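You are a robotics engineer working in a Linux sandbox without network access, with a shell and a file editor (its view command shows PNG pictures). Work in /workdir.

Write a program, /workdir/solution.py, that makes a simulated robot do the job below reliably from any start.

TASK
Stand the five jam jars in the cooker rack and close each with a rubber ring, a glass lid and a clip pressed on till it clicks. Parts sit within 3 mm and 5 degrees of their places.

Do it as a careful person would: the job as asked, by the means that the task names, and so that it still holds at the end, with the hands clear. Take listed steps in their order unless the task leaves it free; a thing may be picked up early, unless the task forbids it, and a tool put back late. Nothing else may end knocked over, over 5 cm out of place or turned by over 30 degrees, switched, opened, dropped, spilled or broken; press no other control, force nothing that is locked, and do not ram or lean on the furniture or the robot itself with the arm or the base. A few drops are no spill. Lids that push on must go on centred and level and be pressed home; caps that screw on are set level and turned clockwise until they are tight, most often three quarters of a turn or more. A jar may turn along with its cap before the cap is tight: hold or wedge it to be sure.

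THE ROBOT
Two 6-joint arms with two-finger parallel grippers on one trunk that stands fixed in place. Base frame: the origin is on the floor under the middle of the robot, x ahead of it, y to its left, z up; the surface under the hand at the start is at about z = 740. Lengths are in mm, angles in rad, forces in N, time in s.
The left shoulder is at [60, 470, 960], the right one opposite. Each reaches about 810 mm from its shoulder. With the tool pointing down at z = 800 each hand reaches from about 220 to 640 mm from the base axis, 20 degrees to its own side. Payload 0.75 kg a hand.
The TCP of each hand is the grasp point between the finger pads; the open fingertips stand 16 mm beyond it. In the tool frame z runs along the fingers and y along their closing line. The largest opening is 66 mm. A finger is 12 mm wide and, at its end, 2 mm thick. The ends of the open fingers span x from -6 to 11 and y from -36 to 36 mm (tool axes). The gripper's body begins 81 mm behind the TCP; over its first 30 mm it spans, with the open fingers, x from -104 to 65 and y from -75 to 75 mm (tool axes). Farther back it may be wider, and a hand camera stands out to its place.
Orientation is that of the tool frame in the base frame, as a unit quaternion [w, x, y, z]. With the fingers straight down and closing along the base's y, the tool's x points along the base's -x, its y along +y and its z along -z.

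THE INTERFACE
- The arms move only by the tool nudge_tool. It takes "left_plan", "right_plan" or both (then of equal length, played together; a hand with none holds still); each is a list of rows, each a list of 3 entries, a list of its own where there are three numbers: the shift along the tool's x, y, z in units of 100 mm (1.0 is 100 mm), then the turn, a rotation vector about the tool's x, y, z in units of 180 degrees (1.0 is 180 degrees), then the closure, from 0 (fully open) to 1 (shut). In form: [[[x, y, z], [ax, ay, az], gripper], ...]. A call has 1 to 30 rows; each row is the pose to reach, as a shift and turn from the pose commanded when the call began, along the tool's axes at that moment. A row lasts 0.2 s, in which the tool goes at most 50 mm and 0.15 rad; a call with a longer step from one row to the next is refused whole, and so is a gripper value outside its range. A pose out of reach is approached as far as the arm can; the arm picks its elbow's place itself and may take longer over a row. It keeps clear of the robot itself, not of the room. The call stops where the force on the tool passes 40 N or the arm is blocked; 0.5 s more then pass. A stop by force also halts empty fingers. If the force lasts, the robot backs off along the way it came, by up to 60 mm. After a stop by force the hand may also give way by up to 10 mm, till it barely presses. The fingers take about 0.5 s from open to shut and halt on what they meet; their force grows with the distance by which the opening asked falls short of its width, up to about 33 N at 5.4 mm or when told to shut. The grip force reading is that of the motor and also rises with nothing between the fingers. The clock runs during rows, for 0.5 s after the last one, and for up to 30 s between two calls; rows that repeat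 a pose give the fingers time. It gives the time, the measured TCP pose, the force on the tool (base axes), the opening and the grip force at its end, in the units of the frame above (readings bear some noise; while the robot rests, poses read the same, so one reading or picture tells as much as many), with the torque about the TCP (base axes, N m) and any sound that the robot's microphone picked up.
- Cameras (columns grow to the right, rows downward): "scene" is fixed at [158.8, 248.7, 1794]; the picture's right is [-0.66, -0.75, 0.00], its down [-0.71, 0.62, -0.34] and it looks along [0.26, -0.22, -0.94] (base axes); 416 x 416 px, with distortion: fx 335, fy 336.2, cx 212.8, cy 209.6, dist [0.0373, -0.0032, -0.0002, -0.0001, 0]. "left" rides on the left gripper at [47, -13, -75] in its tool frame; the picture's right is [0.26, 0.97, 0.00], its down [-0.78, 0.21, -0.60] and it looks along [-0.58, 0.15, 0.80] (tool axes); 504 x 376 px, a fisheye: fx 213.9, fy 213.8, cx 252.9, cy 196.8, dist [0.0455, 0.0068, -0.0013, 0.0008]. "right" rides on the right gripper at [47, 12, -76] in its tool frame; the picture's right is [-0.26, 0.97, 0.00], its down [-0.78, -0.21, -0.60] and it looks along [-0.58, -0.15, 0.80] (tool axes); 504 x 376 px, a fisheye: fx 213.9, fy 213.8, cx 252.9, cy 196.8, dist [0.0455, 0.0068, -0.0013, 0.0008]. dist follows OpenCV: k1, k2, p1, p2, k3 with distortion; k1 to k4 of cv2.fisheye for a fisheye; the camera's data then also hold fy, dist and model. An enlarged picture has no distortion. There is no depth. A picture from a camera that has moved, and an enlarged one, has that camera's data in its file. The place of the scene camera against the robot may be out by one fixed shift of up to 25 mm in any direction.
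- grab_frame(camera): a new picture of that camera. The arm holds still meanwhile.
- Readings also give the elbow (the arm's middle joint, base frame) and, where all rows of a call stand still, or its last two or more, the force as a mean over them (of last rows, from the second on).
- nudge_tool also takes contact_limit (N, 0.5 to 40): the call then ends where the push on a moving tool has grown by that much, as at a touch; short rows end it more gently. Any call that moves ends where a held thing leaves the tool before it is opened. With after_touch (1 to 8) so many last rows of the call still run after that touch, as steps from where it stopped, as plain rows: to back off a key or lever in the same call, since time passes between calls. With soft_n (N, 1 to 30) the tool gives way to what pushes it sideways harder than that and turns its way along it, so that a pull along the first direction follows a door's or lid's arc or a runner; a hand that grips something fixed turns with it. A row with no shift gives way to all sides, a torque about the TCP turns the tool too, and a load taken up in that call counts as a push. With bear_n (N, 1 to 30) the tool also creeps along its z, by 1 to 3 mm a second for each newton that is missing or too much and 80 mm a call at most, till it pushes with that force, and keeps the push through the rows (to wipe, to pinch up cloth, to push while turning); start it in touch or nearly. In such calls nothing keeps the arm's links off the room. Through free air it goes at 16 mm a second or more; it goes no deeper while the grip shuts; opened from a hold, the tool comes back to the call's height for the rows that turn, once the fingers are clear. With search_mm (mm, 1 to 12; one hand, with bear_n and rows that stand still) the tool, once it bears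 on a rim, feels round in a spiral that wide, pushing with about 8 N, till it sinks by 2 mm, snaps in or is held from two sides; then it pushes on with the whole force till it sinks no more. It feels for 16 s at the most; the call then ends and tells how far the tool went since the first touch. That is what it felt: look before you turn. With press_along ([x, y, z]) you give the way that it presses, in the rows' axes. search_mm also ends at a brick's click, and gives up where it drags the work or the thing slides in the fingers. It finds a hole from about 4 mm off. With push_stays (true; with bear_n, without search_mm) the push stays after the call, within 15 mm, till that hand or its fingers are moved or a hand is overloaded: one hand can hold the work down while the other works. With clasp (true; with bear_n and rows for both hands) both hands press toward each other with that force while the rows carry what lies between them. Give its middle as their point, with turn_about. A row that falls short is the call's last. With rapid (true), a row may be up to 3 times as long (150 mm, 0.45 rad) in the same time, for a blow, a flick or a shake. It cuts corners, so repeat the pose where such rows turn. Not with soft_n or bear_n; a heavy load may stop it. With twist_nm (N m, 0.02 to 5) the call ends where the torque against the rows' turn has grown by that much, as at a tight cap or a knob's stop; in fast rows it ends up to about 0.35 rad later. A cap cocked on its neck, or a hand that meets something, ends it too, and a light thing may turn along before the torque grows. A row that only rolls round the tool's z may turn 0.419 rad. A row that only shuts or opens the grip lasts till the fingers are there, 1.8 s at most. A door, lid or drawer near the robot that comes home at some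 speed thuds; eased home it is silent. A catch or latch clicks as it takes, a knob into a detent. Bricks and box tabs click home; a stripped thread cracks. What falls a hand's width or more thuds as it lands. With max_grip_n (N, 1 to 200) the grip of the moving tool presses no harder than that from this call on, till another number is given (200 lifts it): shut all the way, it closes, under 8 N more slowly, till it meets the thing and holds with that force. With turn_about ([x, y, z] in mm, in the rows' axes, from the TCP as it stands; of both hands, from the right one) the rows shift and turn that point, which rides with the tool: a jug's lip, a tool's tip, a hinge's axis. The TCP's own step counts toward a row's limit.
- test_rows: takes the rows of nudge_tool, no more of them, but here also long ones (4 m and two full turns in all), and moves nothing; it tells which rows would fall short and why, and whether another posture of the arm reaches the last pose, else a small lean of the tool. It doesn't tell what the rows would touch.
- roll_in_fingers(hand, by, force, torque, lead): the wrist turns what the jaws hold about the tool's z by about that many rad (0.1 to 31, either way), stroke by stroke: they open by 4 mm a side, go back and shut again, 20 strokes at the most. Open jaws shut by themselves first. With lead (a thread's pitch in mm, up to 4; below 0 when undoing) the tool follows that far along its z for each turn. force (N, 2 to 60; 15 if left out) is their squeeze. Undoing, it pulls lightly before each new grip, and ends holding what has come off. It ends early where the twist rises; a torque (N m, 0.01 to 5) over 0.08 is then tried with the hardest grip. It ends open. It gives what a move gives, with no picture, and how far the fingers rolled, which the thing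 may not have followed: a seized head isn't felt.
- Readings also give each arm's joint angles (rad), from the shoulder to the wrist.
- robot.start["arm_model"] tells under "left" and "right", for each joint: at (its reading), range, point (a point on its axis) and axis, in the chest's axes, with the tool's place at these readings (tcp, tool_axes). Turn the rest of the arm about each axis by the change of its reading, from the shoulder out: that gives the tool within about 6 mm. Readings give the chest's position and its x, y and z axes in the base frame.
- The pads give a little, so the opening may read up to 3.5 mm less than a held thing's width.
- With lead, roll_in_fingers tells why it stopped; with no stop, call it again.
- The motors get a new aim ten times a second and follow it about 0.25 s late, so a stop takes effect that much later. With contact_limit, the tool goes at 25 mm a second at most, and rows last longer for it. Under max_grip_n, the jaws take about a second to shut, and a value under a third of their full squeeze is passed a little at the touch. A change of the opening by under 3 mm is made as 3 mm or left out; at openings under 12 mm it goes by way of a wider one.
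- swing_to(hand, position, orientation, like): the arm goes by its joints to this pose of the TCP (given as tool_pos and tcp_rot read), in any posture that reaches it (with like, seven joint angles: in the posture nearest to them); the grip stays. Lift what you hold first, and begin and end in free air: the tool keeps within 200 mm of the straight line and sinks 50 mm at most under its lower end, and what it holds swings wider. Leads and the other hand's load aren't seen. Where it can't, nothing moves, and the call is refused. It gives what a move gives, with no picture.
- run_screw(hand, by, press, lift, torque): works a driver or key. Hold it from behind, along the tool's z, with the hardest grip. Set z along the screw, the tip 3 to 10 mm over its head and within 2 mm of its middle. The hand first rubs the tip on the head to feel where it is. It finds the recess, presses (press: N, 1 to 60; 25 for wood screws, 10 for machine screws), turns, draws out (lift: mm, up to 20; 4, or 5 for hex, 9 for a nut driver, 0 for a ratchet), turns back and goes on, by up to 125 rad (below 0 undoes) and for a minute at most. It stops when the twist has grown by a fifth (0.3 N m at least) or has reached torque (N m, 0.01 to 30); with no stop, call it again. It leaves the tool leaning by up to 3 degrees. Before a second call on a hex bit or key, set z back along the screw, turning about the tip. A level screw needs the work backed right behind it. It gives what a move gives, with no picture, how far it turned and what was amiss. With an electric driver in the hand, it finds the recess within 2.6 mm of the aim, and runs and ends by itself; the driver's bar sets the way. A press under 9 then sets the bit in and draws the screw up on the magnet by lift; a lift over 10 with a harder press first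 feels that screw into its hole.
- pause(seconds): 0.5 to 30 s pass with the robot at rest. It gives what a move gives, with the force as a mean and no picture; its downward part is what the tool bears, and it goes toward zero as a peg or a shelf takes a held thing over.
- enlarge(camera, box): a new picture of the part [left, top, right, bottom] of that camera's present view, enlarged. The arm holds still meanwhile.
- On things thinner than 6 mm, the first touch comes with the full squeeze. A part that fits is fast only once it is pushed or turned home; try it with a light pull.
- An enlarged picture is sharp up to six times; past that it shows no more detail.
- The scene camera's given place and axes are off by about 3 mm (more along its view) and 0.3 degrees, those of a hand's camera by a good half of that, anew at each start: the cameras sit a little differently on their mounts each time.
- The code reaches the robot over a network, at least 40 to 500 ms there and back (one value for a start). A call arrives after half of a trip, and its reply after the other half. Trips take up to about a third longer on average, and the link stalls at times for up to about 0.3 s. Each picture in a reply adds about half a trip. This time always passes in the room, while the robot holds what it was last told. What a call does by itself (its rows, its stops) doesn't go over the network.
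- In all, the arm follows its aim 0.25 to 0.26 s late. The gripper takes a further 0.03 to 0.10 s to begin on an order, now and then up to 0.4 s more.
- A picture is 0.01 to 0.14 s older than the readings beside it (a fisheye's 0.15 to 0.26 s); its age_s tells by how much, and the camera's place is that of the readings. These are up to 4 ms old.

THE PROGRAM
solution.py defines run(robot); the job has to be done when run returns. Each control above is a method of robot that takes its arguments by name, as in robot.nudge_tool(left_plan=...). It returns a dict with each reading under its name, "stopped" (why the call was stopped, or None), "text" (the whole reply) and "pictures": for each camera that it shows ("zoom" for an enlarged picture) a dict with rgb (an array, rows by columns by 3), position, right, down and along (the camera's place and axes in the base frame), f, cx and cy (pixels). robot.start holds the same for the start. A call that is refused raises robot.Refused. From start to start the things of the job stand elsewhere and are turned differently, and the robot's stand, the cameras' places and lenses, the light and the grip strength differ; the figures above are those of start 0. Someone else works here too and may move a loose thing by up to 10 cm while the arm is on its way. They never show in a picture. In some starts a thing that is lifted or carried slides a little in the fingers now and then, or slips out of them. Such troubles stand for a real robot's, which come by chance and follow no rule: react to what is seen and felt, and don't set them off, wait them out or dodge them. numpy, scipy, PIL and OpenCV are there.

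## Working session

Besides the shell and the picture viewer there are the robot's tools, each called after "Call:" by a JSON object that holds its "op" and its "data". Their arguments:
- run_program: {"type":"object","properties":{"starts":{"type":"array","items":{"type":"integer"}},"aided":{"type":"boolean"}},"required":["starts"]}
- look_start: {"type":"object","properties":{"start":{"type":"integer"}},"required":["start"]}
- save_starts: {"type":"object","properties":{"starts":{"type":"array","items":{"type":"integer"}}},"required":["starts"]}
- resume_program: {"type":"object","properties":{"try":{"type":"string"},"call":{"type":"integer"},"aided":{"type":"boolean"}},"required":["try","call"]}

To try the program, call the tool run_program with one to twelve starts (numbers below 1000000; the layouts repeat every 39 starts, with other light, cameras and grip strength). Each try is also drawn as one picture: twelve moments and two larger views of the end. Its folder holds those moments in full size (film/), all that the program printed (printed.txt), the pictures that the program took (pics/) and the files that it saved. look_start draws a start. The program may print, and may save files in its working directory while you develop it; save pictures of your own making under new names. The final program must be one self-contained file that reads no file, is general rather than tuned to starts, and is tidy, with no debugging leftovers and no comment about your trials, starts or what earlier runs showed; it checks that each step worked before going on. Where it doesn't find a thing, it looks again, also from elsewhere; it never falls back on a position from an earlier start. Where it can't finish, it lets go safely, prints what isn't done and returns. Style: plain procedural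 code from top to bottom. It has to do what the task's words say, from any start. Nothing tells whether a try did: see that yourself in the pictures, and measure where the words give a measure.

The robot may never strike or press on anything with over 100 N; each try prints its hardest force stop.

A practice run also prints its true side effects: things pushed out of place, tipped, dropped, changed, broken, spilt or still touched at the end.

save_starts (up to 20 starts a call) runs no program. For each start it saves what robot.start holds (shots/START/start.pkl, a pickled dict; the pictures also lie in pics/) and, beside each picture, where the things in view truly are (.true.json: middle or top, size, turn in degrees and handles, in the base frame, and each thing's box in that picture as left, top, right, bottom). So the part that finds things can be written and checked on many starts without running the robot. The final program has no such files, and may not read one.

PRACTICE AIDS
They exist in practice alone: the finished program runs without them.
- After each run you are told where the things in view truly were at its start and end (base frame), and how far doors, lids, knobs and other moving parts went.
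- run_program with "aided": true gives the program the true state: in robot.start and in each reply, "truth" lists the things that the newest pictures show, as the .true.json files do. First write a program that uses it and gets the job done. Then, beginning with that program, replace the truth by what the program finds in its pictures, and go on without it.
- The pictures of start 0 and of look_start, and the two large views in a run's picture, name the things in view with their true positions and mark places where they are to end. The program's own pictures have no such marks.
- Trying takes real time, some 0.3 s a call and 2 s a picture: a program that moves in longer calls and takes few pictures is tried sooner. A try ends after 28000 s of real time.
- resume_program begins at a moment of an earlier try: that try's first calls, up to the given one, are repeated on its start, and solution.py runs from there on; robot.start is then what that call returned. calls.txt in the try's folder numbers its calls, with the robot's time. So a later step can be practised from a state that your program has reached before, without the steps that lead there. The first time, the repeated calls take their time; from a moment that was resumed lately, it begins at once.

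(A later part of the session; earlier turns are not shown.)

```bash
cd /workdir && ls && wc -l src/*.py && cat build.sh && cat src/a_core.py
```

```text
__pycache__
again_023_start2.pkl
again_023_start4.pkl
again_023_start6.pkl
body2.pkl
build.sh
cal.pkl
cal1.py
cal2.py
cal3.py
cand.pkl
casts.pkl
colours.pkl
dev_base.py
dev_vis.py
ed.py
exp
geo1.py
geo2.py
geo3.py
geo4.py
geo5.py
geo6.py
heldviews.pkl
lib0.py
mock.py
o1.txt
o2.txt
pics
rackviews.pkl
runs
shots
show.py
show2.py
sights_clip.pkl
sights_jar.pkl
sights_lid.pkl
sights_ring.pkl
sol.py
solution.py
src
src_old1
src_old2
src_old3
src_old4
st.sh
start0
strays.pkl
t1.py
t10.py
t11.py
t12.py
t13.py
t14.py
t15.py
t15b.py
t16.py
t17.py
t18.py
t19.py
t2.py
t20.py
t21.py
t22.py
t23.py
t24.py
t25.py
t26.py
t27.py
t28.py
t29.py
t3.py
t30.py
t31.py
t32.py
t33.py
t34.py
t35.py
t36.py
t37.py
t38.py
t39.py
t4.py
t40.py
t41.py
t42.py
t43.py
t44.py
t45.py
t46.py
t47.py
t48.py
t49.py
t5.py
t50.py
t51.py
t52.py
t53.py
t54.py
t6.py
t7.py
t8.py
t9.py
v
  457 src/a_core.py
  156 src/b_rack.py
  298 src/c_parts.py
  232 src/d_world.py
   52 src/dev.py
  218 src/e_plan.py
  328 src/f_job.py
 1741 total
#!/bin/bash
cd /workdir; cat src/[a-z]_*.py | grep -v '#dev$' > sol.py
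if [ "$1" = final ]; then cp sol.py solution.py; else cat src/[a-z]_*.py src/dev.py $1 > solution.py; fi; python3 -m py_compile solution.py sol.py
"""Stand five jam jars in the cooker rack and close each with a ring, a lid and a clip."""
import cv2
import numpy as np
from scipy.optimize import least_squares
from scipy.spatial.transform import Rotation

# ---------------------------------------------------------------- geometry (mm, rad)

TABLE = 740.0
UP = np.array([0.0, 0.0, 1.0])
LEVEL = 0 * UP, np.eye(3)
SIDE = {"left": -1.0, "right": 1.0}
UPPER_ARM = np.array([60.0, 0.0, 300.0])
FOREARM = 300.0
HAND = 199.75
JOINT_LOW = np.array([-2.9, -1.7, 0.45, -2.0, -1.7, -2.95])
JOINT_HIGH = np.array([2.9, 1.22, 2.95, 2.0, 2.12, 2.95])
TRUNK_EDGE = np.array([168.0, 831.0])
HAND_BALLS = np.array([[0, -33, -3, 27], [0, 33, -3, 27], [0, -21, -76, 62], [0, 21, -76, 62], [-45, 0, -105, 66.0]])
USUAL_LAG = np.array([[0, -22, -9, 0, 0, 0], [5.5, 13, 5, 3, 2, 4]]).T * 1e-3


def turn(vector):
    return cv2.Rodrigues(np.asarray(vector, float))[0]


def turn_vector(matrix):
    return Rotation.from_matrix(matrix).as_rotvec()


def rot_y(angle):
    c, s = np.cos(angle), np.sin(angle)
    return np.array([[c, 0 * c, -s], [0 * c, 1 + 0 * c, 0 * c], [s, 0 * c, c]]).T


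def rot_z(angle):
    c, s = np.cos(angle), np.sin(angle)
    return np.array([[c, s, 0 * c], [-s, c, 0 * c], [0 * c, 0 * c, 1 + 0 * c]]).T


def undone(axes):
    return np.swapaxes(axes, -1, -2)


def wrap(angle):
    return (angle + np.pi) % (2 * np.pi) - np.pi


def heading(vector):
    return np.arctan2(vector[..., 1], vector[..., 0])


def flat(angle):
    return np.array([np.cos(angle), np.sin(angle), 0.0])


def at_height(point, z):
    return np.array([point[0], point[1], z], float)


def apart(a, b):
    return np.hypot(a[..., 0] - b[..., 0], a[..., 1] - b[..., 1])


def aim(azimuth, lean):
    """Tool axes with the fingers down, leaning by lean toward azimuth and closing level."""
    return rot_z(azimuth) @ rot_y(np.pi - lean)


def placed(pose, points):
    return pose[0] + np.asarray(points, float) @ pose[1].T


def composed(a, b):
    """Pose b, given in the frame of pose a. A pose is a place and a matrix of axes, or arrays of them."""
    return a[0] + (a[1] @ b[0][..., None])[..., 0], a[1] @ b[1]


def inverted(pose):
    return -pose[1].T @ pose[0], pose[1].T


def raised(pose, height):
    return pose[0] + height * UP, pose[1]


def moved(pose, change):
    """A pose after a shift and a turn along its own axes."""
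    return composed(pose, (change[:3], turn(change[3:])))


def blend(a, b, part):
    return a[0] + (b[0] - a[0]) * part, turn(turn_vector(b[1] @ a[1].T) * part) @ a[1]


def circle(centre, radius, count=24):
    angles = (np.arange(count) + 0.5) * 2 * np.pi / count
    return np.asarray(centre, float) + radius * np.stack([np.cos(angles), np.sin(angles), 0 * angles], 1)


# ---------------------------------------------------------------- arm model

def shoulder(hand):
    return np.array([60.0, -470.0 * SIDE[hand], 960.0])


def chain(hand, q, faults=None):
    """Frames before each joint and at the tool; faults holds a small shift and turn for each."""
    s = SIDE[hand]
    turns = [rot_z(s * q[0]), rot_y(q[1]), rot_y(q[2]), rot_z(s * q[3]), rot_y(q[4]), rot_z(s * q[5]), np.eye(3)]
    links = [0 * UP, UPPER_ARM, FOREARM * UP, 0 * UP, 0 * UP, HAND * UP, 0 * UP]
    place, axes, frames = shoulder(hand), np.eye(3), []
    for k in range(7):
        if faults is not None:
            place, axes = place + axes @ faults[k, :3], axes @ turn(faults[k, 3:])
        frames.append((place, axes))
        axes = axes @ turns[k]
        place = place + axes @ links[k]
    return frames


def tool_at(hand, q, faults=None):
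    return chain(hand, q, faults)[-1]


def joints_for(hand, pose, like=None):
    """Joint angles for a pose as the motors read it, with the wrist turned as in like; out of reach, the arm is straight."""
    s, upper, bend = SIDE[hand], np.linalg.norm(UPPER_ARM), np.arctan2(UPPER_ARM[0], UPPER_ARM[2])
    wrist = pose[0] - HAND * pose[1][..., 2] - shoulder(hand)
    elbow = np.arccos(np.clip(((wrist ** 2).sum(-1) - upper ** 2 - FOREARM ** 2) / (2 * upper * FOREARM), -1, 1))
    lift = np.arctan2(apart(wrist, 0 * UP), wrist[..., 2]) - np.arctan2(FOREARM * np.sin(elbow), upper + FOREARM * np.cos(elbow))
    m = np.moveaxis(undone(rot_z(heading(wrist)) @ rot_y(lift + elbow)) @ pose[1], (-2, -1), (0, 1))
    roll = 0.0 if like is None else s * like[3]
    sign = np.where(m[0, 2] * np.cos(roll) + m[1, 2] * np.sin(roll) > (-0.3 * abs(m[1, 2]) if like is None else 0), 1.0, -1.0)
    return np.array([s * heading(wrist), lift - bend, elbow + bend, s * np.arctan2(sign * m[1, 2], sign * m[0, 2]),
                     sign * np.arccos(np.clip(m[2, 2], -1, 1)), s * np.arctan2(sign * m[2, 1], -sign * m[2, 0])])


def finger_points(gap):
    """Points along the edges of one finger and then the other, in the tool frame."""
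    return np.array([(x, s * y, 16 - back) for s in (-1, 1) for back in (0, 12, 28, 46, 66)
                     for x in (-1.35 - 0.36 * back, 9 + 0.1 * back) for y in (gap / 2, gap / 2 + 2 + min(0.55 * back, 30))])


ARM = {}
HEARD = []
FAULT_SPREAD = np.array([[40, 40, 8, .006, .006, .08],
                         [1.5, 1.5, 1.5, .005, .025, .005],
                         [1.5, 1.5, 1.5, .005, .025, .005],
                         [2, 2, 1.5, .008, .008, .06],
                         [2, 2, 1.5, .005, .06, .005],
                         [1.5, 1.5, 1.5, .005, .005, .06],
                         [2, 2, 2, .004, .004, .004]])


def true_pose(hand):
    arm = ARM[hand]
    return tool_at(hand, arm["q"], arm["faults"])


def joints_to_reach(hand, pose, like=None, rounds=5):
    """What the joints must read for the tool to be truly at this pose."""
    q = joints_for(hand, pose, like)
    for _ in range(rounds):
        plain, real = tool_at(hand, q), tool_at(hand, q, ARM[hand]["faults"])
        q = joints_for(hand, (pose[0] + plain[0] - real[0], pose[1] @ undone(real[1]) @ plain[1]), like)
    return q


def joint_margin(hand, q):
    """How far the joints are from their limits, the wrist from being straight, and the hand from the robot's trunk."""
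    place, axes = tool_at(hand, q)
    balls = place[..., None, :] + HAND_BALLS[:, :3] @ undone(axes)
    from_trunk = (np.linalg.norm(np.maximum(balls[..., ::2] - TRUNK_EDGE, 0), axis=-1) - HAND_BALLS[:, 3]).min(-1)
    return np.min([np.minimum(q.T - JOINT_LOW, JOINT_HIGH - q.T).min(-1), abs(q[4]) - 0.22, (from_trunk - 8) / 150], 0)


def fit_faults(hand):
    """Fit the arm's faults to all poses at which its camera was truly located."""
    arm = ARM[hand]
    faults = arm["faults"].copy()
    for _ in range(5):
        rows, misses = [np.diag(1 / FAULT_SPREAD.ravel())], [-(faults / FAULT_SPREAD).ravel()]
        for q, seen in arm["located"]:
            frames = chain(hand, q, faults)
            place, axes = frames[-1]
            slope = np.hstack([np.block([[a, np.cross(a.T, place - p).T], [0 * a, a]]) for p, a in frames])
            weight = np.array([2.5, 2.5, 2.5, 500, 500, 500])
            miss = np.r_[seen[0] - place, turn_vector(seen[1] @ axes.T)] * weight
            trust = 1.0 if arm["rough"] else min(1.0, (4.0 / (np.linalg.norm(miss) + 1e-9)) ** 0.5)
            rows.append(trust * slope * weight[:, None])
            misses.append(trust * miss)
        faults += np.linalg.lstsq(np.vstack(rows), np.hstack(misses), rcond=None)[0].reshape(7, 6)
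        arm["rough"] = False
    arm["faults"] = faults


# ---------------------------------------------------------------- motion

def take_readings(reply):
    for hand in SIDE:
        w, x, y, z = reply[hand + "_tcp_rot"]
        read = np.array(reply[hand + "_tool_pos"], float), Rotation.from_quat([x, y, z, w]).as_matrix()
        ARM[hand].update(read=read, q=joints_for(hand, read, np.delete(reply[hand + "_joint angles"], 2)), gap=reply[hand + "_finger_gap"],
                         force=np.array(reply.get(hand + "_mean force", reply[hand + "_force"])))
    HEARD.extend(line for line in reply.get("text", "").splitlines() if line.startswith("heard"))
    return reply


def set_up_arms(robot):
    for hand in SIDE:
        ARM[hand] = dict(faults=np.zeros((7, 6)), located=[], views=[], rough=True, closure=0.0, parked=False, load=np.zeros((0, 3)),
                         balance=np.ones(3), lag=USUAL_LAG.copy(), doubt=np.array([np.eye(2) * 0.003 ** 2] * 6))
    take_readings(robot.start)
    for hand, arm in ARM.items():
        view = as_view(robot.start["pictures"][hand])
        place, axes = arm["sent"] = arm["read"]
        arm["lens"] = view
        arm["mount"] = axes.T @ (view["place"] - place), axes.T @ view["axes"]


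def lag_scale(hand, q):
    """The shoulder sags and rubs the more, the farther out the wrist is."""
    return np.array([1, max(apart(chain(hand, q)[4][0], shoulder(hand)), 220) / 520, 1, 1, 1, 1])


def lag_for(hand, q, way):
    """How far each joint's command must lead it; way runs from -1 (back) over 0 (at rest) to 1."""
    sag, rub = ARM[hand]["lag"].T
    return (sag + way * rub) * lag_scale(hand, q)


def learn_lag(hand, aimed, way):
    """Filter each driven joint's sag and friction from how far short of its command it came to rest."""
    arm = ARM[hand]
    seen = (aimed - arm["q"]) / lag_scale(hand, arm["q"])
    for j in np.flatnonzero(abs(way) == 1):
        slope, doubt = np.array([1, way[j]]), arm["doubt"][j]
        gain = doubt @ slope / (slope @ doubt @ slope + 0.0012 ** 2)
        arm["lag"][j] += gain * np.clip(seen[j] - slope @ arm["lag"][j], -0.015, 0.015)
        doubt -= np.outer(gain, slope @ doubt)
    arm["lag"] = np.clip(arm["lag"], USUAL_LAG - [0.022, 0.006], USUAL_LAG + [0.022, 0.006])


def send(robot, hand, poses, closures=None):
    """Play commanded poses, cut into rows that the robot accepts."""
    arm = ARM[hand]
    closures = closures or [arm["closure"]] * len(poses)
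    steps, before = [], arm["sent"]
    for pose, closure in zip(poses, closures):
        count = 1 + int(max(np.linalg.norm(pose[0] - before[0]) / 48, np.linalg.norm(turn_vector(pose[1] @ before[1].T)) / 0.14))
        steps += [(blend(before, pose, (k + 1) / count), closure) for k in range(count)]
        before = pose
    for first in range(0, len(steps), 30):
        place, axes = arm["sent"]
        part = steps[first:first + 30]
        rows = [[(axes.T @ (p - place) / 100).tolist(), (turn_vector(axes.T @ a) / np.pi).tolist(), float(c)] for (p, a), c in part]
        reply = take_readings(robot.nudge_tool(**{hand + "_plan": rows}))
        arm["sent"], arm["closure"] = part[-1]
        if "commanded pose is now the measured" in reply["text"]:
            arm["sent"] = arm["read"]
        if reply["stopped"]:
            break
    return reply


def follow(robot, hand, goals, step=35.0, touching=False):
    """Go through true poses on straight lines, leading each joint by its sag and friction."""
    arm = ARM[hand]
    before, first, poses = arm["read"], arm["q"], []
    q = first
    for goal in goals:
        goal = tool_at(hand, joints_to_reach(hand, goal, q))
        count = 1 + int(max(np.linalg.norm(goal[0] - before[0]) / step, np.linalg.norm(turn_vector(goal[1] @ before[1].T)) / 0.11))
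        for k in range(count):
            q, q_before = joints_for(hand, blend(before, goal, (k + 1) / count), q), q
            way = np.clip((q - q_before) * count / 0.0015, -1, 1)
            aimed = q + lag_for(hand, q, way)
            poses.append(tool_at(hand, aimed))
        before = goal
    waist_at_rest = tool_at(hand, q + lag_for(hand, q, way * [0, 1, 1, 1, 1, 1]))
    reply = send(robot, hand, poses + [poses[-1], waist_at_rest])
    arm["doubt"] += np.diag([1, 0.05]) * (0.0004 + min(0.003, 0.015 * abs(q - first).max())) ** 2
    if not (reply["stopped"] or touching or "out of reach" in reply["text"]) and abs(arm["q"][4]) > 0.2 and arm["q"][2] > 0.42:
        learn_lag(hand, aimed, way)
    return not reply["stopped"]


def by_wrist(hand, goal, point):
    """The goal, tilted a little about a point of the tool so that the wrist need only rise or sink."""
    target, lever = goal[0] + goal[1] @ point, goal[1] @ (point + HAND * UP)
    place, axes = true_pose(hand)
    wanted = target - place + HAND * axes[:, 2]
    wanted[2] = -np.sqrt(max(lever @ lever - wanted[:2] @ wanted[:2], 1))
    tilt = np.cross(lever, wanted) / (lever @ lever)
    axes = turn(tilt * min(1, 0.02 / (np.linalg.norm(tilt) + 1e-9))) @ goal[1]
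    return target - axes @ point, axes


def lower(robot, hand, goal, entry, point):
    """Come straight down to a pose, with a point of the tool in line from entry mm above it; False if held up or out of line."""
    def miss():
        return placed(true_pose(hand), point) - placed(goal, point)

    free = follow(robot, hand, [raised(goal, entry + 20)], 8)
    for height in entry + np.array([10, 1, 0, -1, -2]):
        if not free or (height <= entry and (apart(miss(), 0 * UP) < 0.9 or miss()[2] < entry - 1.5)):
            break
        free = follow(robot, hand, [by_wrist(hand, raised(goal, min(height, miss()[2] - 0.7)), point)], 4)
    free = free and apart(miss(), 0 * UP) < 3.5
    for height in np.linspace(entry, 0, 2 + int(entry // 13))[1:]:
        free = free and follow(robot, hand, [by_wrist(hand, raised(goal, height), point)], 4, touching=True) and miss()[2] < height + 5
    return free


def set_gap(robot, hand, gap):
    """Ask the fingers for this opening and wait for them."""
    closure = float(np.clip(1 - gap / 66.0, 0, 1))
    return send(robot, hand, [ARM[hand]["sent"]] * 3, [closure] * 3)


def swing(robot, hand, q):
    """Move the arm by its joints, through free air."""
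    arm = ARM[hand]
    q = q + lag_for(hand, q, np.sign(q - arm["q"]))
    place, axes = tool_at(hand, q)
    x, y, z, w = Rotation.from_matrix(axes).as_quat().tolist()
    try:
        reply = take_readings(robot.swing_to(hand=hand, position=place.tolist(), orientation=[w, x, y, z], like=np.insert(q, 2, 0).tolist()))
    except robot.Refused:
        say("SWING REFUSED", q)  #dev
        reply = send(robot, hand, [tool_at(hand, between) for between in np.linspace(arm["q"], q, 12)])
    arm["sent"] = arm["read"] if reply["stopped"] else (place, axes)
    arm["doubt"] += np.diag([1, 0.05]) * 0.003 ** 2
    arm["parked"] = False
    return not reply["stopped"] and not send(robot, hand, [arm["sent"]])["stopped"]


# ---------------------------------------------------------------- cameras

def as_view(picture):
    return dict(picture, place=np.array(picture["position"], float),
                axes=turn(turn_vector(np.array([picture["right"], picture["down"], picture["along"]], float).T)))


def project(view, points):
    d = (np.asarray(points, float) - view["place"]) @ view["axes"]
    k = view.get("dist")
    if view.get("model") == "fisheye":
        radius = np.hypot(d[..., 0], d[..., 1]) + 1e-9
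        angle = np.arctan2(radius, d[..., 2])
        gain = angle * np.polyval([k[3], k[2], k[1], k[0], 1], angle ** 2) / radius
    else:
        gain = 1 / np.maximum(d[..., 2], 1e-3)
        if k is not None:
            gain = gain * np.polyval([k[1], k[0], 1], np.minimum((d[..., 0] ** 2 + d[..., 1] ** 2) * gain ** 2, 2))
    return np.stack([view["cx"] + view["f"] * gain * d[..., 0], view["cy"] + view.get("fy", view["f"]) * gain * d[..., 1]], -1)


def seen_from(view, hand, pose):
    """The same picture with its camera put where it is when the tool has this pose."""
    place, axes = ARM[hand]["mount"]
    return dict(view, place=pose[0] + pose[1] @ place, axes=pose[1] @ axes)


def tool_of(view, hand):
    place, axes = ARM[hand]["mount"]
    tool_axes = view["axes"] @ axes.T
    return view["place"] - tool_axes @ place, tool_axes


def look(robot, hand, points, margin=8):
    """An enlarged picture of these points from the hand's camera, at its true place."""
    pixels = project(seen_from(ARM[hand]["lens"], hand, true_pose(hand)), points)
    low = np.clip(pixels.min(0) - margin, [45, 0], [420, 330])
    high = np.clip(pixels.max(0) + margin, low + 30, [460, 375])
    view = as_view(robot.enlarge(camera=hand, box=[int(v) for v in (*low, *high)])["pictures"]["zoom"])
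    arm = ARM[hand]
    q = joints_for(hand, (arm["read"][0], view["axes"] @ arm["mount"][1].T), arm["q"])
    hidden = np.zeros(view["rgb"].shape[:2], np.float32)
    for finger in finger_points(arm["gap"]).reshape(2, -1, 3):
        cv2.fillConvexPoly(hidden, cv2.convexHull(project(seen_from(view, hand, LEVEL), finger).clip(-9999, 9999).astype(np.int32)), 1)
    balanced = np.uint8(np.minimum(view["rgb"] * arm["balance"], 255))
    return dict(seen_from(view, hand, tool_at(hand, q, arm["faults"])), rgb=balanced, hand=hand, q=q, fingers=hidden)


def sample(image, pixels):
    grid = pixels.reshape(-1, pixels.shape[-2], 2).astype(np.float32)
    values = cv2.remap(image, grid[..., 0], grid[..., 1], cv2.INTER_LINEAR, borderMode=cv2.BORDER_CONSTANT, borderValue=[np.nan] * 4)
    return values.reshape(pixels.shape[:-1] + image.shape[2:])


def plan_grid(centre, half, grain):
    steps = np.arange(-half, half + grain / 2, grain)
    x, y = np.meshgrid(steps, steps, indexing="ij")
    return np.stack([x, y, 0 * x], -1) + centre


def brightness(view, blur=0.7):
    return cv2.GaussianBlur(view["rgb"].astype(np.float32).mean(2), (0, 0), blur)


def log_colours(view, blur=0.8):
    return np.log(cv2.GaussianBlur(view["rgb"].astype(np.float32), (0, 0), blur) + 20)


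def is_table(colours):
    return colours[..., 0] - colours[..., 1] < -0.17


def is_jam(colours):
    return (colours[..., 0] - colours[..., 1] > 0.3) & (colours[..., 1] - colours[..., 2] < 0.15)


def is_rubber(colours):
    """Orange, and more so the darker it is, since wood looks orange in the shade."""
    red, green, blue = np.moveaxis(colours, -1, 0)
    return (red - green > np.minimum(0.22 + 0.75 * (5.62 - red), 0.55)) & (green - blue > 0.18)


def shifted(view, change):
    return dict(view, place=view["place"] + change[:3], axes=turn(change[3:]) @ view["axes"])


def outline_pixels(view, points, along, outward):
    """Pixels of outline points, and the unit normals there that point outward."""
    pixels = project(view, points)
    step = project(view, points + 0.1 * along) - pixels
    normals = np.stack([step[:, 1], -step[:, 0]], 1)
    normals /= np.linalg.norm(normals, axis=1)[:, None] + 1e-12
    side = ((project(view, points + 0.1 * outward) - pixels) * normals).sum(1)
    return pixels, normals * np.where(side > 0, 1, -1)[:, None]


def find_edges(image, pixels, normals, reach, least, ridge=False):
    """Along each normal, where the image falls most steeply, or where it has a thin bright line."""
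    offsets = np.arange(-reach - 2, reach + 2.01, 0.5)
    values = sample(image, pixels[:, None] + normals[:, None] * offsets[None, :, None])
    if ridge:
        strength = values[:, 4:-4] - np.maximum(values[:, :-8], values[:, 8:])
    else:
        strength = values[:, 2:-6] - values[:, 6:-2]
    strength, offsets = np.nan_to_num(strength), offsets[4:-4]
    best = np.argmax(strength * (1 - 0.4 * (offsets / reach) ** 2), 1)
    inner = np.clip(best, 1, len(offsets) - 2)
    a, b, c = (strength[np.arange(len(pixels)), inner + k] for k in (-1, 0, 1))
    offset = offsets[inner] + 0.5 * np.clip(0.5 * (a - c) / np.minimum(a - 2 * b + c, -1e-6), -1, 1)
    return pixels + normals * offset[:, None], (best == inner) & (b > least)


def round_outline(centre, radius, count, sign=1):
    outward = circle(0 * UP, 1, count)
    return centre + radius * outward, np.cross(UP, outward), sign * outward


def joined(outlines):
    return [np.vstack(part) for part in zip(*outlines)]
```

```bash
cd /workdir && cat src/b_rack.py src/c_parts.py
```

```text
# ---------------------------------------------------------------- the rack as a landmark

PLATE = TABLE + 8.0
PLATE_RADIUS = 112.85
SOCKET_TOP = PLATE + 16.0
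SOCKETS = np.array([76 * flat(np.pi / 2 + k * 2 * np.pi / 5) for k in range(5)])
HOLES = np.vstack([SOCKETS * 16 / 76, SOCKETS * 34 / 76, -SOCKETS * 34 / 76])
HANDLES = np.array([119 * flat(np.radians(angle)) for angle in (-6.5, -173.5)])
RACK = {}


def on_rack(points):
    return RACK["centre"] + np.asarray(points, float) @ rot_z(RACK["yaw"]).T


def match_holes(view, near, within, yaws):
    """Match the rack's holes near a point; gives their model points, where they seem to be, and the rack's yaw."""
    grid = plan_grid(near, within, 0.7)
    plan = cv2.GaussianBlur(np.nan_to_num(sample(view["rgb"].astype(np.float32).min(2), project(view, grid))), (0, 0), 1.5)
    around = np.min([np.roll(plan, np.round(8 * flat(a)[:2]).astype(int), (0, 1)) for a in np.arange(8) * np.pi / 4], 0)
    depth = np.clip(around - plan, 0, None)
    peaks = np.argwhere((depth == cv2.dilate(depth, np.ones((11, 11)))) & (depth > 12))
    peaks = peaks[np.argsort(-depth[tuple(peaks.T)])[:25]]
    if len(peaks) < 7:
        return None
    spots = grid[tuple(peaks.T)]
    best = 0.0, None, None
    for yaw in yaws:
        for size in (0.9, 0.95, 1, 1.05, 1.1):
            pattern = size * HOLES @ rot_z(yaw).T
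            tries = pattern[None, None] + (spots[:, None] - pattern[None, :5])[:, :, None]
            gaps = np.linalg.norm(tries.reshape(-1, 15, 1, 3) - spots, axis=3)
            scores = np.exp(-gaps.min(2) ** 2 / 18).sum(1)
            if scores.max() > best[0]:
                best = scores.max(), gaps[scores.argmax()], yaw
    found = best[1].min(1) < 6
    if found.sum() < 9:
        return None
    return HOLES[found], spots[best[1].argmin(1)[found]], best[2]


def locate_on_rack(view, spread, reaches):
    """Shift the view's camera till the plate's edge and holes fit; also gives how many points of each fit."""
    image = brightness(view)
    points, along, outward = joined([round_outline(RACK["centre"], PLATE_RADIUS, 120)]
                                    + [round_outline(hole, 2.8, 8, -1) for hole in on_rack(HOLES)])
    change, scale = np.zeros(6), np.r_[[spread] * 3, [spread / 200] * 3]
    for reach in reaches:
        pixels, normals = outline_pixels(shifted(view, change), points, along, outward)
        edges, good = find_edges(image, pixels, normals, reach, 12)
        edges[120:], good[120:] = find_edges(image, pixels[120:], normals[120:], min(reach, 4), 12)

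        def misses(change):
            return ((project(shifted(view, change), points) - edges) * normals).sum(1)

        change = least_squares(lambda c: np.r_[misses(c)[good], 0.3 * c / scale], change, loss="cauchy",
                               f_scale=max(0.3, reach / 8), x_scale=scale).x
    fits = good & (abs(misses(change)) < 0.7)
    return shifted(view, change), fits[:120].sum(), fits[120:].sum()


def locate_afresh(view):
    """The true place of a camera that sees the empty rack and may be centimetres off."""
    match = match_holes(view, RACK["centre"], 110, RACK["yaw"] + np.radians([-12, -8, -4, 0, 4, 8, 12]))
    if match is None:
        return None
    change = least_squares(lambda c: np.r_[(project(shifted(view, c), on_rack(match[0])) - project(view, match[1])).ravel(), c[:3] / 8, c[3:] / 0.06],
                           np.zeros(6), loss="soft_l1", x_scale=[1, 1, 1, .01, .01, .01]).x
    view, on_edge, on_holes = locate_on_rack(shifted(view, change), 30, (14, 7, 3, 2))
    return view if on_edge > 55 and on_holes > 70 else None


def pose_looking_at(hand, point, azimuth, lean, distance, high=0.42, roll=0.0):
    """A tool pose whose camera has the point this far away, high above the picture's middle."""
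    axes = aim(azimuth, lean) @ rot_z(roll)
    place, camera_axes = ARM[hand]["mount"]
    ray = axes @ camera_axes @ [0, -np.sin(high), np.cos(high)]
    return point - distance * ray - axes @ place, axes


def vantage(hand, point, distance, swivel=0.0, lean=0.15, high=0.42, roll=0.0):
    """The most upright pose in easy reach from which the hand's camera sees the point, or None."""
    azimuth = heading(point - shoulder(hand)) + swivel
    for lean in np.r_[np.arange(lean, 1.0, 0.09), np.arange(lean, -0.3, -0.09)]:
        pose = pose_looking_at(hand, point, azimuth, lean, distance, high, roll)
        if joint_margin(hand, joints_to_reach(hand, pose)) > 0.05:
            return pose
    return None


def find_rack(robot):
    """Look over the table's middle till the rack's pattern of holes shows."""
    for hand, x, y in (("left", 480, 0), ("right", 480, 0), ("left", 480, 180), ("right", 480, -180), ("left", 360, 0), ("right", 600, 0)):
        spot = np.array([x, y, PLATE])
        swing(robot, hand, joints_to_reach(hand, vantage(hand, spot, 340, lean=0.3)))
        match = match_holes(look(robot, hand, circle(spot, 190)), spot, 200, np.radians(np.arange(-126, -54, 4)))
        if match is not None:
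            RACK.update(centre=(match[1] - match[0] @ rot_z(match[2]).T).mean(0), yaw=match[2])
            return hand
        park(robot, hand)
    return None


def measure_fingers(robot, hand):
    """See where the open fingertips truly are against the camera, and put the TCP there."""
    arm = ARM[hand]
    outlines = [line_outline(np.array([[9, s * 32.85, 16], [-1.35, s * 32.85, 16], [-10.9, s * 35.6, -10]]), 0.8) for s in (-1, 1)]
    view = look(robot, hand, placed(true_pose(hand), joined(outlines)[0]), 20)
    view = dict(seen_from(view, hand, LEVEL), fingers=0 * view["fingers"])
    (shift, _), found = fit_outline(view, joined(outlines), (-arm["faults"][6, :3], np.eye(3)), [3, 3, 4, 0, 0, 0])
    if found > 0.6:
        arm["mount"] = arm["mount"][0] - shift, arm["mount"][1]
        arm["located"] = [(q, (placed(seen, shift), seen[1])) for q, seen in arm["located"]]
        arm["faults"][6, :3] += shift
    return found > 0.6


def white_balance(views):
    """The gains for red, green and blue that make the rack's plate grey."""
    points = np.vstack([circle(RACK["centre"], radius, 60) for radius in (45, 60, 75, 90, 108)])
    colours = np.vstack([sample(np.float32(view["rgb"]), project(view, points)[None])[0] for view in views])
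    colours = colours[(colours.max(1) < 245) & (colours.min(1) > 60)]
    cast = np.median(colours / colours.mean(1, keepdims=True), 0)
    return cast.max() / cast


def calibrate(robot, hand):
    """Look at the rack from many postures, and learn how the arm differs from its readings."""
    arm = ARM[hand]
    for swivel, lean, distance, roll in ((0, 10, 300, 0), (0, 35, 270, 0), (35, 30, 300, 0), (60, 25, 290, 0), (20, 15, 260, 60),
                                         (0, 40, 350, 0), (-35, 30, 300, 0), (-60, 25, 290, 0), (-20, 15, 260, -60), (0, 25, 240, 0)):
        pose = vantage(hand, RACK["centre"], distance, np.radians(swivel), np.radians(lean), roll=np.radians(roll))
        if pose is None or pose[0][2] < TABLE + 125:
            continue
        swing(robot, hand, joints_to_reach(hand, pose))
        view = locate_afresh(look(robot, hand, circle(RACK["centre"], 115), 25 if arm["rough"] else 8))
        if view is not None:
            arm["located"].append((view["q"], tool_of(view, hand)))
            arm["views"].append(view)
            fit_faults(hand)
    return len(arm["located"]) >= 4


def find_handles(views):
    """Turn the rack's frame by fifths till its handles' posts stand out from what is on both sides of them."""
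    fifths = np.arange(5) * 2 * np.pi / 5
    posts = np.array([(114 + 0.3 * z) * flat(heading(handle) + side) + z * UP for handle in HANDLES for side in (-0.1, 0.1) for z in range(8, 28, 3)])
    posts, score = on_rack(posts @ undone(rot_z(fifths))), 0
    for view in views:
        side = 4.5 * np.cross(posts - view["place"], UP) / apart(posts, view["place"])[..., None]
        left, post, right = (sample(log_colours(view), project(view, posts + k * side)) for k in (-1, 0, 1))
        standing_out = np.linalg.norm(post - left, axis=2) + np.linalg.norm(post - right, axis=2) - 2 * np.linalg.norm(left - right, axis=2)
        score += np.clip(np.nan_to_num(standing_out), 0, 0.4).mean(1)
    RACK["yaw"] += fifths[score.argmax()]


# ---------------------------------------------------------------- the parts and how they look

HEIGHT = {"jar": 66.0, "ring": 2.0, "lid": 11.0, "clip": 14.0}
FLANGE = 60.0
CIRCLES = {"socket": [(27.0, 16), (28.2, 16)],
           "jar": [(22.2, 49), (28, 60), (17.4, 66), (19, 66), (20.4, 60), (28, 54.5)],
           "ring": [(28, 2), (21.2, 2)],
           "lid": [(27.9, 10), (21.4, 5), (26.8, 11), (27.9, 0)]}
JAR_CONES = [((19.8, 5.6), (22.2, 49)), ((21.7, 0), (25, 54.5)), ((28, 54.5), (28, 60)), ((19, 60), (19, 66))]
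TAB_LINE = np.array([[27.1, 7, 2], [34.5, 5.5, 2], [36, 4, 2], [36, -4, 2], [34.5, -5.5, 2], [27.1, -7, 2]])
# A clip lying on its edge: x runs from the shoulders toward the arch, y from leg to leg.
CLIP_HALF = np.array([[-26.3, 31.6], [-21.75, 27.8], [-18.3, 29.4], [0, 29.4], [0, 21.8], [12.5, 9.0]])
CLIP_LINE = np.vstack([CLIP_HALF, CLIP_HALF[::-1] * [1, -1]])
# How a dropped part may come to rest over a point of the table: a jar on its side, a clip on its legs or on its back.
UPSETS = {"jar": [(np.array([-33, 0, 21.6]), rot_y(1.457))],
          "clip": [(np.array([7, 0, 26.3]), rot_y(-np.pi / 2)), (np.array([-7, 0, 12.9]), rot_y(np.pi / 2))]}
MIDDLE = {"jar": 33 * UP, "ring": UP, "lid": 5 * UP, "clip": np.array([-7.0, 0, 7])}


def line_outline(corners, spacing):
    points, along = [], []
    for a, b in zip(corners[:-1], corners[1:]):
        length = np.linalg.norm(b - a)
        count = max(1, int(length / spacing))
        points += [a + (b - a) * (k + 1) / (count + 1) for k in range(count)]
        along += [(b - a) / length] * count
    return np.array(points), np.array(along)


def outline_of(kind, count=72):
    """Points on a part's edges, in its own frame, and the edges' directions there."""
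    if kind == "clip":
        return line_outline(np.c_[CLIP_LINE, [HEIGHT["clip"]] * len(CLIP_LINE)], 1.2)
    return joined([round_outline(height * UP, radius, count)[:2] for radius, height in CIRCLES[kind]])


def solid_outline(kind, eye):
    """As outline_of, but with a ring's tab, and with all the edges of a clip's strip that face an eye at this place."""
    points, along = outline_of(kind, 240 if kind == "ring" else 72)
    if kind == "ring":
        return joined([(points[points[:, 0] < 27], along[points[:, 0] < 27]), line_outline(TAB_LINE, 0.6)])
    if kind != "clip":
        return points, along
    across, middle = np.cross(along, UP), points - 7 * UP
    edges = [line_outline(np.array([[x, y, 0], [x, y, 14]]), 2.0) for x, y in CLIP_LINE]
    for side, level in ((-1, -1), (-1, 1), (1, -1), (1, 1)):
        shown = (side * ((eye - middle) * across).sum(1) > 0) | (level * (eye[2] - 7) > 0)
        edges.append(((middle + 0.4 * side * across + 7 * level * UP)[shown], along[shown]))
    return joined(edges)


def cone_outline(low, high, eye):
    """The edges that an eye beside it sees of a cone about the z axis between two circles, each a radius and a height."""
    edges = []
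    for (radius, height), whole in ((low, eye[2] < low[1]), (high, eye[2] > high[1])):
        points, along, outward = round_outline(height * UP, radius, 48)
        shown = whole | (((eye - points) * outward).sum(1) > 0)
        edges.append((points[shown], along[shown]))
    for side in (-1, 1):
        outward = flat(heading(eye) + side * np.arccos(min(1, low[0] / apart(eye, 0 * UP))))
        edges.append(line_outline(np.array([radius * outward + height * UP for radius, height in (low, high)]), 1.5))
    return joined(edges)


def is_upset(kind, pose):
    return kind in UPSETS and abs(pose[1][2, 2]) < 0.5


def fit_outline(view, outline, pose, spread, thin=False):
    """The pose, within about spread of the given one, at which the outline lies best on the picture's edges.

    With thin, the outline is a thin bright line. Also gives the share of the outline that was found.
    """
    image, spread = log_colours(view), np.asarray(spread, float)
    image[view["fingers"] > 0] = np.nan
    in_sight = sample(view["fingers"], project(view, placed(pose, outline[0]))[None])[0] != 1
    points, along = (part[in_sight] for part in outline)
    if len(points) < 15:
        return pose, 0.0
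    trials = np.random.default_rng(1).uniform(-1, 1, (2500, 6))
    trials[0] = 0
    total, rows = np.zeros(6), np.arange(len(points))[:, None]
    for scale in (1, 0.6, 0.35, 0.2, 0.1, 0.05, 0.025):
        pixels, normals = outline_pixels(view, placed(pose, points), along @ pose[1].T, 0 * along)
        slope = np.stack([((project(view, placed(moved(pose, 0.01 * move), points)) - pixels) * normals).sum(1) * 100
                          for move in np.diag(spread * scale)], 1)
        shifts = slope @ trials.T
        reach = int(min(abs(shifts).max(), 150)) + 8
        values = sample(image, pixels[:, None] + normals[:, None] * np.arange(-reach, reach + 0.1, 0.5)[None, :, None])
        if thin:
            side = int(round(1.6 * view["f"] / np.linalg.norm(pose[0] - view["place"]) + 2))
            grey = values.mean(2)
            strength = np.clip(grey - np.maximum(np.roll(grey, side, 1), np.roll(grey, -side, 1)), 0, None)
        else:
            strength = np.linalg.norm(np.roll(values, 2, 1) - np.roll(values, -2, 1), axis=2) / 1.7
        strength = np.nan_to_num(strength / (strength + 0.08)).astype(np.float32)
        smooth = cv2.GaussianBlur(strength, (0, 0), sigmaX=max(0.7, shifts.std() / 4), sigmaY=1e-3)
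        scores = smooth[rows, np.clip(np.round(2 * (shifts + reach)).astype(int), 0, 4 * reach)].mean(0)
        scores -= 0.004 * ((total + trials * scale) ** 2 * (spread > 0)).sum(1)
        best = trials[np.argsort(-scores)[:5]].mean(0) * scale
        pose, total = moved(pose, best * spread), total + best
    return pose, float((strength[:, 2 * reach - 1:2 * reach + 2].max(1) > 0.4).mean())


def fit_part(view, kind, pose, spread):
    eye = (view["place"] - pose[0]) @ pose[1]
    if kind == "jar" and is_upset(kind, pose):
        return fit_outline(view, joined([cone_outline(*cone, eye) for cone in JAR_CONES]), pose, spread)
    return fit_outline(view, solid_outline(kind, eye), pose, spread)


def edge_directions(plan):
    """For each cell, how clearly an edge runs there and which way, as a vector at twice its normal's angle."""
    gx, gy = (np.nan_to_num(cv2.Sobel(plan, cv2.CV_32F, k, 1 - k) / 8).reshape(plan.shape[:2] + (-1,)) for k in (0, 1))
    xx, yy, xy = (cv2.GaussianBlur(g.mean(2), (0, 0), 0.8) for g in (gx * gx, gy * gy, gx * gy))
    return np.stack([xx - yy, 2 * xy]) / (xx + yy + 0.035 ** 2)


def outline_match(directions, points, along, grain):
    """How well the edges agree with the outline, for each place of its origin."""
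    middle = int(44 / grain)
    kernels = np.zeros((2, 2 * middle + 1, 2 * middle + 1), np.float32)
    cells = tuple(np.round(points[:, :2].T / grain).astype(int) + middle)
    np.add.at(kernels[0], cells, along[:, 1] ** 2 - along[:, 0] ** 2)
    np.add.at(kernels[1], cells, -2 * along[:, 0] * along[:, 1])
    return sum(cv2.filter2D(d, -1, k, borderType=cv2.BORDER_CONSTANT) for d, k in zip(directions, kernels)) / len(points)


def colours_at(view, points):
    """The colours at those of the points that are in sight; black if most are hidden."""
    colours = sample(np.where(view["fingers"][..., None] > 0, np.nan, log_colours(view)), project(view, points)[None])[0]
    in_sight = np.isfinite(colours[:, 0])
    return colours[in_sight] if in_sight.mean() > 0.4 else np.zeros((1, 3))


def has_colour(view, kind, pose):
    """Whether jam is red, rubber orange and a lid pale green where this part would be; glare turns them white."""
    if kind == "jar":
        colours = colours_at(view, placed(pose, np.vstack([circle(49 * UP, r) for r in (10, 15, 20)])))
        return is_jam(colours).mean() > 0.15 and np.mean(is_jam(colours) | (colours.mean(1) > 4.9)) > 0.8
    if kind == "ring":
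        return is_rubber(colours_at(view, placed(pose, circle(2 * UP, 24.6)))).mean() > 0.6
    if kind == "lid":
        colours = colours_at(view, placed(pose, np.vstack([circle(10 * UP, r) for r in (8, 16, 23)])))
        red, green, blue = np.median(colours, 0)
        if pose[0][2] > PLATE + 30:
            return red - green < 0.1
        around = colours_at(view, placed(pose, circle(5 * UP, 37)))
        glaring = np.percentile(colours, 10) > 5.4 and is_table(around).mean() > 0.7
        return glaring or (-0.21 < red - green < -0.03 and green - blue < 0.15 and green > np.percentile(around[:, 1], 30) + 0.25)
    return True


def tab_turned(view, pose):
    """A ring's pose, turned so that its x axis points along the tab, or None if no tab shows."""
    outward = circle(0 * UP, 1, 180)
    ring, *beyond = sample(log_colours(view), project(view, placed(pose, [2 * UP + r * outward for r in (25, 30.5, 32, 33.5)])))
    unlike = np.mean(beyond, 0) - ring
    alike = np.nan_to_num(np.clip(1 - np.linalg.norm(unlike - 0.5 * unlike.mean(1, keepdims=True), axis=1) / 0.25, 0, 1))
    left, tab, right = (np.mean([np.roll(alike, k + side) for k in range(-3, 4)], 0) for side in (-11, 0, 11))
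    fit = tab - np.maximum(left, right)
    pose, quality = fit_outline(view, line_outline(TAB_LINE, 0.6), (pose[0], pose[1] @ rot_z(heading(outward[fit.argmax()]))), [0, 0, 0, 0, 0, 0.08])
    return pose if quality > 0.5 and fit.max() > 0.2 else None


def spot(view, kind, near, within, most=4):
    """Parts of a kind that rest at about near's height within this distance: (quality, pose), the best first."""
    grain, found = 1.3, []
    grid = plan_grid(near, within + 36, grain)
    pixel_size = np.linalg.norm(near - view["place"]) / view["f"]
    points, along = outline_of(kind)
    if kind == "clip":
        grey = log_colours(view, 0.6).mean(2)
        ridges = cv2.morphologyEx(grey, cv2.MORPH_TOPHAT, np.ones((int(1.2 / pixel_size) * 2 + 3,) * 2))
        plan = sample(cv2.GaussianBlur(ridges, (0, 0), 0.7 / pixel_size), project(view, grid + HEIGHT[kind] * UP))
        directions, yaws = edge_directions(plan), np.radians(np.arange(0, 360, 6))
        scores = np.array([outline_match(directions, points @ rot_z(yaw).T, along @ rot_z(yaw).T, grain) for yaw in yaws])
    else:
        image, yaws = log_colours(view, max(0.8, 0.5 / pixel_size)), [0.0]
        scores = np.mean([outline_match(edge_directions(sample(image, project(view, grid + points[k, 2] * UP))),
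                                        points[k:k + 72], along[k:k + 72], grain) for k in (0, 72)], 0)[None]
    best = scores.max(0) * (np.linalg.norm(grid - near, axis=2) < within)
    peaks = np.argwhere((best == cv2.dilate(best, np.ones((13, 13)))) & (best > 0.22))
    for cell in map(tuple, peaks[np.argsort(-best[tuple(peaks.T)])][:3 * most]):
        pose = grid[cell], rot_z(yaws[scores[(slice(None),) + cell].argmax()])
        if len(found) < most and has_colour(view, kind, pose) and all(apart(pose[0], other[0]) > 30 for _, other in found):
            pose, quality = fit_outline(view, (points, along), pose, [2.5, 2.5, 0, 0, 0, 0.09 * (kind == "clip")], kind == "clip")
            if quality > 0.5:
                found.append((quality, pose))
    return sorted(found, key=lambda entry: -entry[0])


def orange_in(view, known):
    """Where a picture shows rubber that belongs to none of the known rings."""
    orange = np.float32(is_rubber(log_colours(view)))
    for pose in known:
        for line in [circle(UP, radius) for radius in (21, 25, 29)] + [TAB_LINE]:
            cv2.polylines(orange, [project(view, placed(pose, line)).clip(-9999, 9999).astype(np.int32)], True, 0,
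                          int(6 * view["f"] / np.linalg.norm(pose[0] - view["place"])) + 1)
    return cv2.GaussianBlur(orange, (0, 0), 1.0)


def ring_by_colour(views, near, within, known=()):
    """The rough pose of a ring that lies or leans any way about here, and how well it covers the rubber in the pictures."""
    masks, rng = [orange_in(view, known) for view in views], np.random.default_rng(2)

    def orange(points):
        return np.mean([np.nan_to_num(sample(mask, project(view, points))) for mask, view in zip(masks, views)], 0)

    def cover(tries, step):
        axes = undone(Rotation.from_rotvec(tries[:, 3:]).as_matrix())
        on, off = (orange(tries[:, None, :3] + np.vstack([circle(UP, 21.2 + s, 20), circle(UP, 28 - s, 21)]) @ axes) for s in (step, -step))
        return (on - off).mean(1) - 0.02 * np.maximum(apart(tries, near) - within, 0)

    points = near + rng.uniform(-1, 1, (600, 600, 3)) * [within + 25, within + 25, 50]
    points = points[(orange(points) > 0.6) & (points[..., 2] > TABLE - 5)]
    if len(points) < 10:
        return None, 0.0
    tilts = rot_z(rng.uniform(0, 2 * np.pi, 20000))[:, :, 0] * 1.5 * rng.uniform(0, 1, (20000, 1)) ** 1.5
    tries = np.c_[rng.choice(points, 20000) - Rotation.from_rotvec(tilts).apply(rng.choice(circle(UP, 24.6), 20000)), tilts]
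    for step in (3.4, 3.4, 3.4, 2.7, 2, 1.5, 1.2, 1, 0.8):
        best = tries[np.argsort(-cover(tries, step))[:60]]
        across = rng.normal(0, 0.5, (3000, 1)) * (rng.choice(best, 3000) - rng.choice(best, 3000))
        tries = np.vstack([best, np.repeat(best, 50, 0) + across + step * rng.normal(0, [0.3, 0.3, 0.5, 0.02, 0.02, 0], (3000, 6))])
    return (best[0, :3], turn(best[0, 3:])), cover(best[:1], 3)[0]


def locate_ring(views, near, known=()):
    """The pose of a ring within a finger's length of a pose, or None. A tilt looks much like its mirror image, so both are tried."""
    rough, cover = ring_by_colour(views, near[0], 25, known)
    if cover < 0.3:
        return None
    fits = []
    for view in views:
        ray = (view["place"] - rough[0]) / np.linalg.norm(view["place"] - rough[0])
        mirrored = 2 * (rough[1][:, 2] @ ray) * ray - rough[1][:, 2]
        for place, normal in ((rough[0], rough[1][:, 2]), (rough[0], mirrored), (rough[0], UP), (near[0], UP)):
            start = place, rot_z(heading(normal)) @ rot_y(np.arctan(apart(normal, 0 * UP) / normal[2]))
            pose = fit_outline(view, outline_of("ring"), start, [3, 3, 3] + [0.1 * (normal is not UP)] * 2 + [0])[0]
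            quality = np.mean([fit_outline(other, outline_of("ring"), pose, [1, 1, 1, 0, 0, 0])[1] for other in views])
            fits.append((quality + 0.05 * (normal is UP) + 0.1 * (pose[1][:, 2] @ near[1][:, 2] - 1), pose))
    quality, pose = max(fits, key=lambda fit: fit[0])
    note(views[0], "sight", "ring", pose, quality, (near[0], rot_z(heading(pose[1][:, 0])))); say("   cover", cover, "tilt", np.degrees(np.arccos(pose[1][2, 2])))  #dev
    if quality < 0.5:
        return None
    pose = pose[0], pose[1] @ rot_z(heading(near[1][:, 0] @ pose[1]))
    return next(filter(None, (tab_turned(view, pose) for view in views)), pose)


def blobs(view, kind, centre, within):
    """The middles of patches of jam or, for a clip that shows its broad side, of narrow patches on the table; the clearest first."""
    grid = plan_grid(at_height(centre, TABLE + 24), within + 40, 2.0)
    colours = sample(log_colours(view), project(view, grid))
    mask = np.float32(is_jam(colours)) if kind == "jar" else cv2.morphologyEx(np.float32(~is_table(colours)), cv2.MORPH_TOPHAT, np.ones((13, 13)))
    density = cv2.GaussianBlur(mask, (0, 0), 7)
    peaks = (density == cv2.dilate(density, np.ones((21, 21)))) & (density > 0.12) & (apart(grid, centre) < within)
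    return grid[peaks][np.argsort(-density[peaks])]


def fit_upset(view, kind, near):
    """The pose and quality of the best fit of a part that has fallen over about here, on the table or across the rack's sockets."""
    yaws = heading(near[1][:, 1]) - np.pi / 2 + np.radians(np.arange(-80, 100 if kind == "clip" else 280, 20))
    fits = [(near, 0.0)]
    for place in blobs(view, kind, placed(near, MIDDLE[kind]), 45)[:2]:
        ground = SOCKET_TOP - 3 if apart(place, RACK["centre"]) < PLATE_RADIUS else TABLE
        starts = [composed((at_height(place, ground), rot_z(yaw)), upset) for upset in UPSETS[kind] for yaw in yaws]
        for pose, _ in sorted((fit_part(view, kind, start, [0, 14, 14, 0.2, 0, 0]) for start in starts), key=lambda fit: -fit[1])[:4]:
            fits += [fit_part(view, kind, pose, spread) for spread in ([2, 3, 3, 0.05, 0.03, 0], [10, 6, 6, 0.1, 0.3, 0])]
    return max(fits, key=lambda fit: fit[1])


def fit_upright(view, kind, near):
    """The pose and quality of the best fit of a part about here; it counts as level unless a tilt fits clearly better."""
    starts = [(near[0], rot_z(heading(near[1][:, 0])))] + [pose for _, pose in spot(view, kind, near[0], 22, 1)]
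    pose, quality = max((fit_part(view, kind, start, [2.5, 2.5, 2, 0, 0, 0.05 * (kind == "clip")]) for start in starts), key=lambda fit: fit[1])
    for start in (pose, near) if near[1][2, 2] < 0.999 else (pose,):
        tilted, better = fit_part(view, kind, start, [4, 4, 4, 0.2, 0.2, 0])
        if better > quality + 0.1:
            pose, quality = tilted, better
    return pose, quality * has_colour(view, kind, pose)


def locate(view, kind, near):
    """The pose of a part that lies about here, or None."""
    if kind == "ring":
        return locate_ring([view], near)
    pose, quality = fit_upright(view, kind, (at_height(placed(near, MIDDLE[kind]), TABLE), np.eye(3)) if is_upset(kind, near) else near)
    if kind in UPSETS and quality < 0.72:
        upset, better = fit_upset(view, kind, near)
        note(view, "upset", kind, upset, better, near)  #dev
        if better > max(quality + 0.1, 0.8 if kind == "clip" else 0.6):
            return upset
    note(view, "sight", kind, pose, quality, (near[0], near[1] if kind == "clip" else np.eye(3)))  #dev
    if quality < (0.72 if kind == "clip" else 0.55):
        return None
    return pose if kind == "clip" else (pose[0], pose[1] @ rot_z(heading(near[1][:, 0] @ pose[1])))
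```

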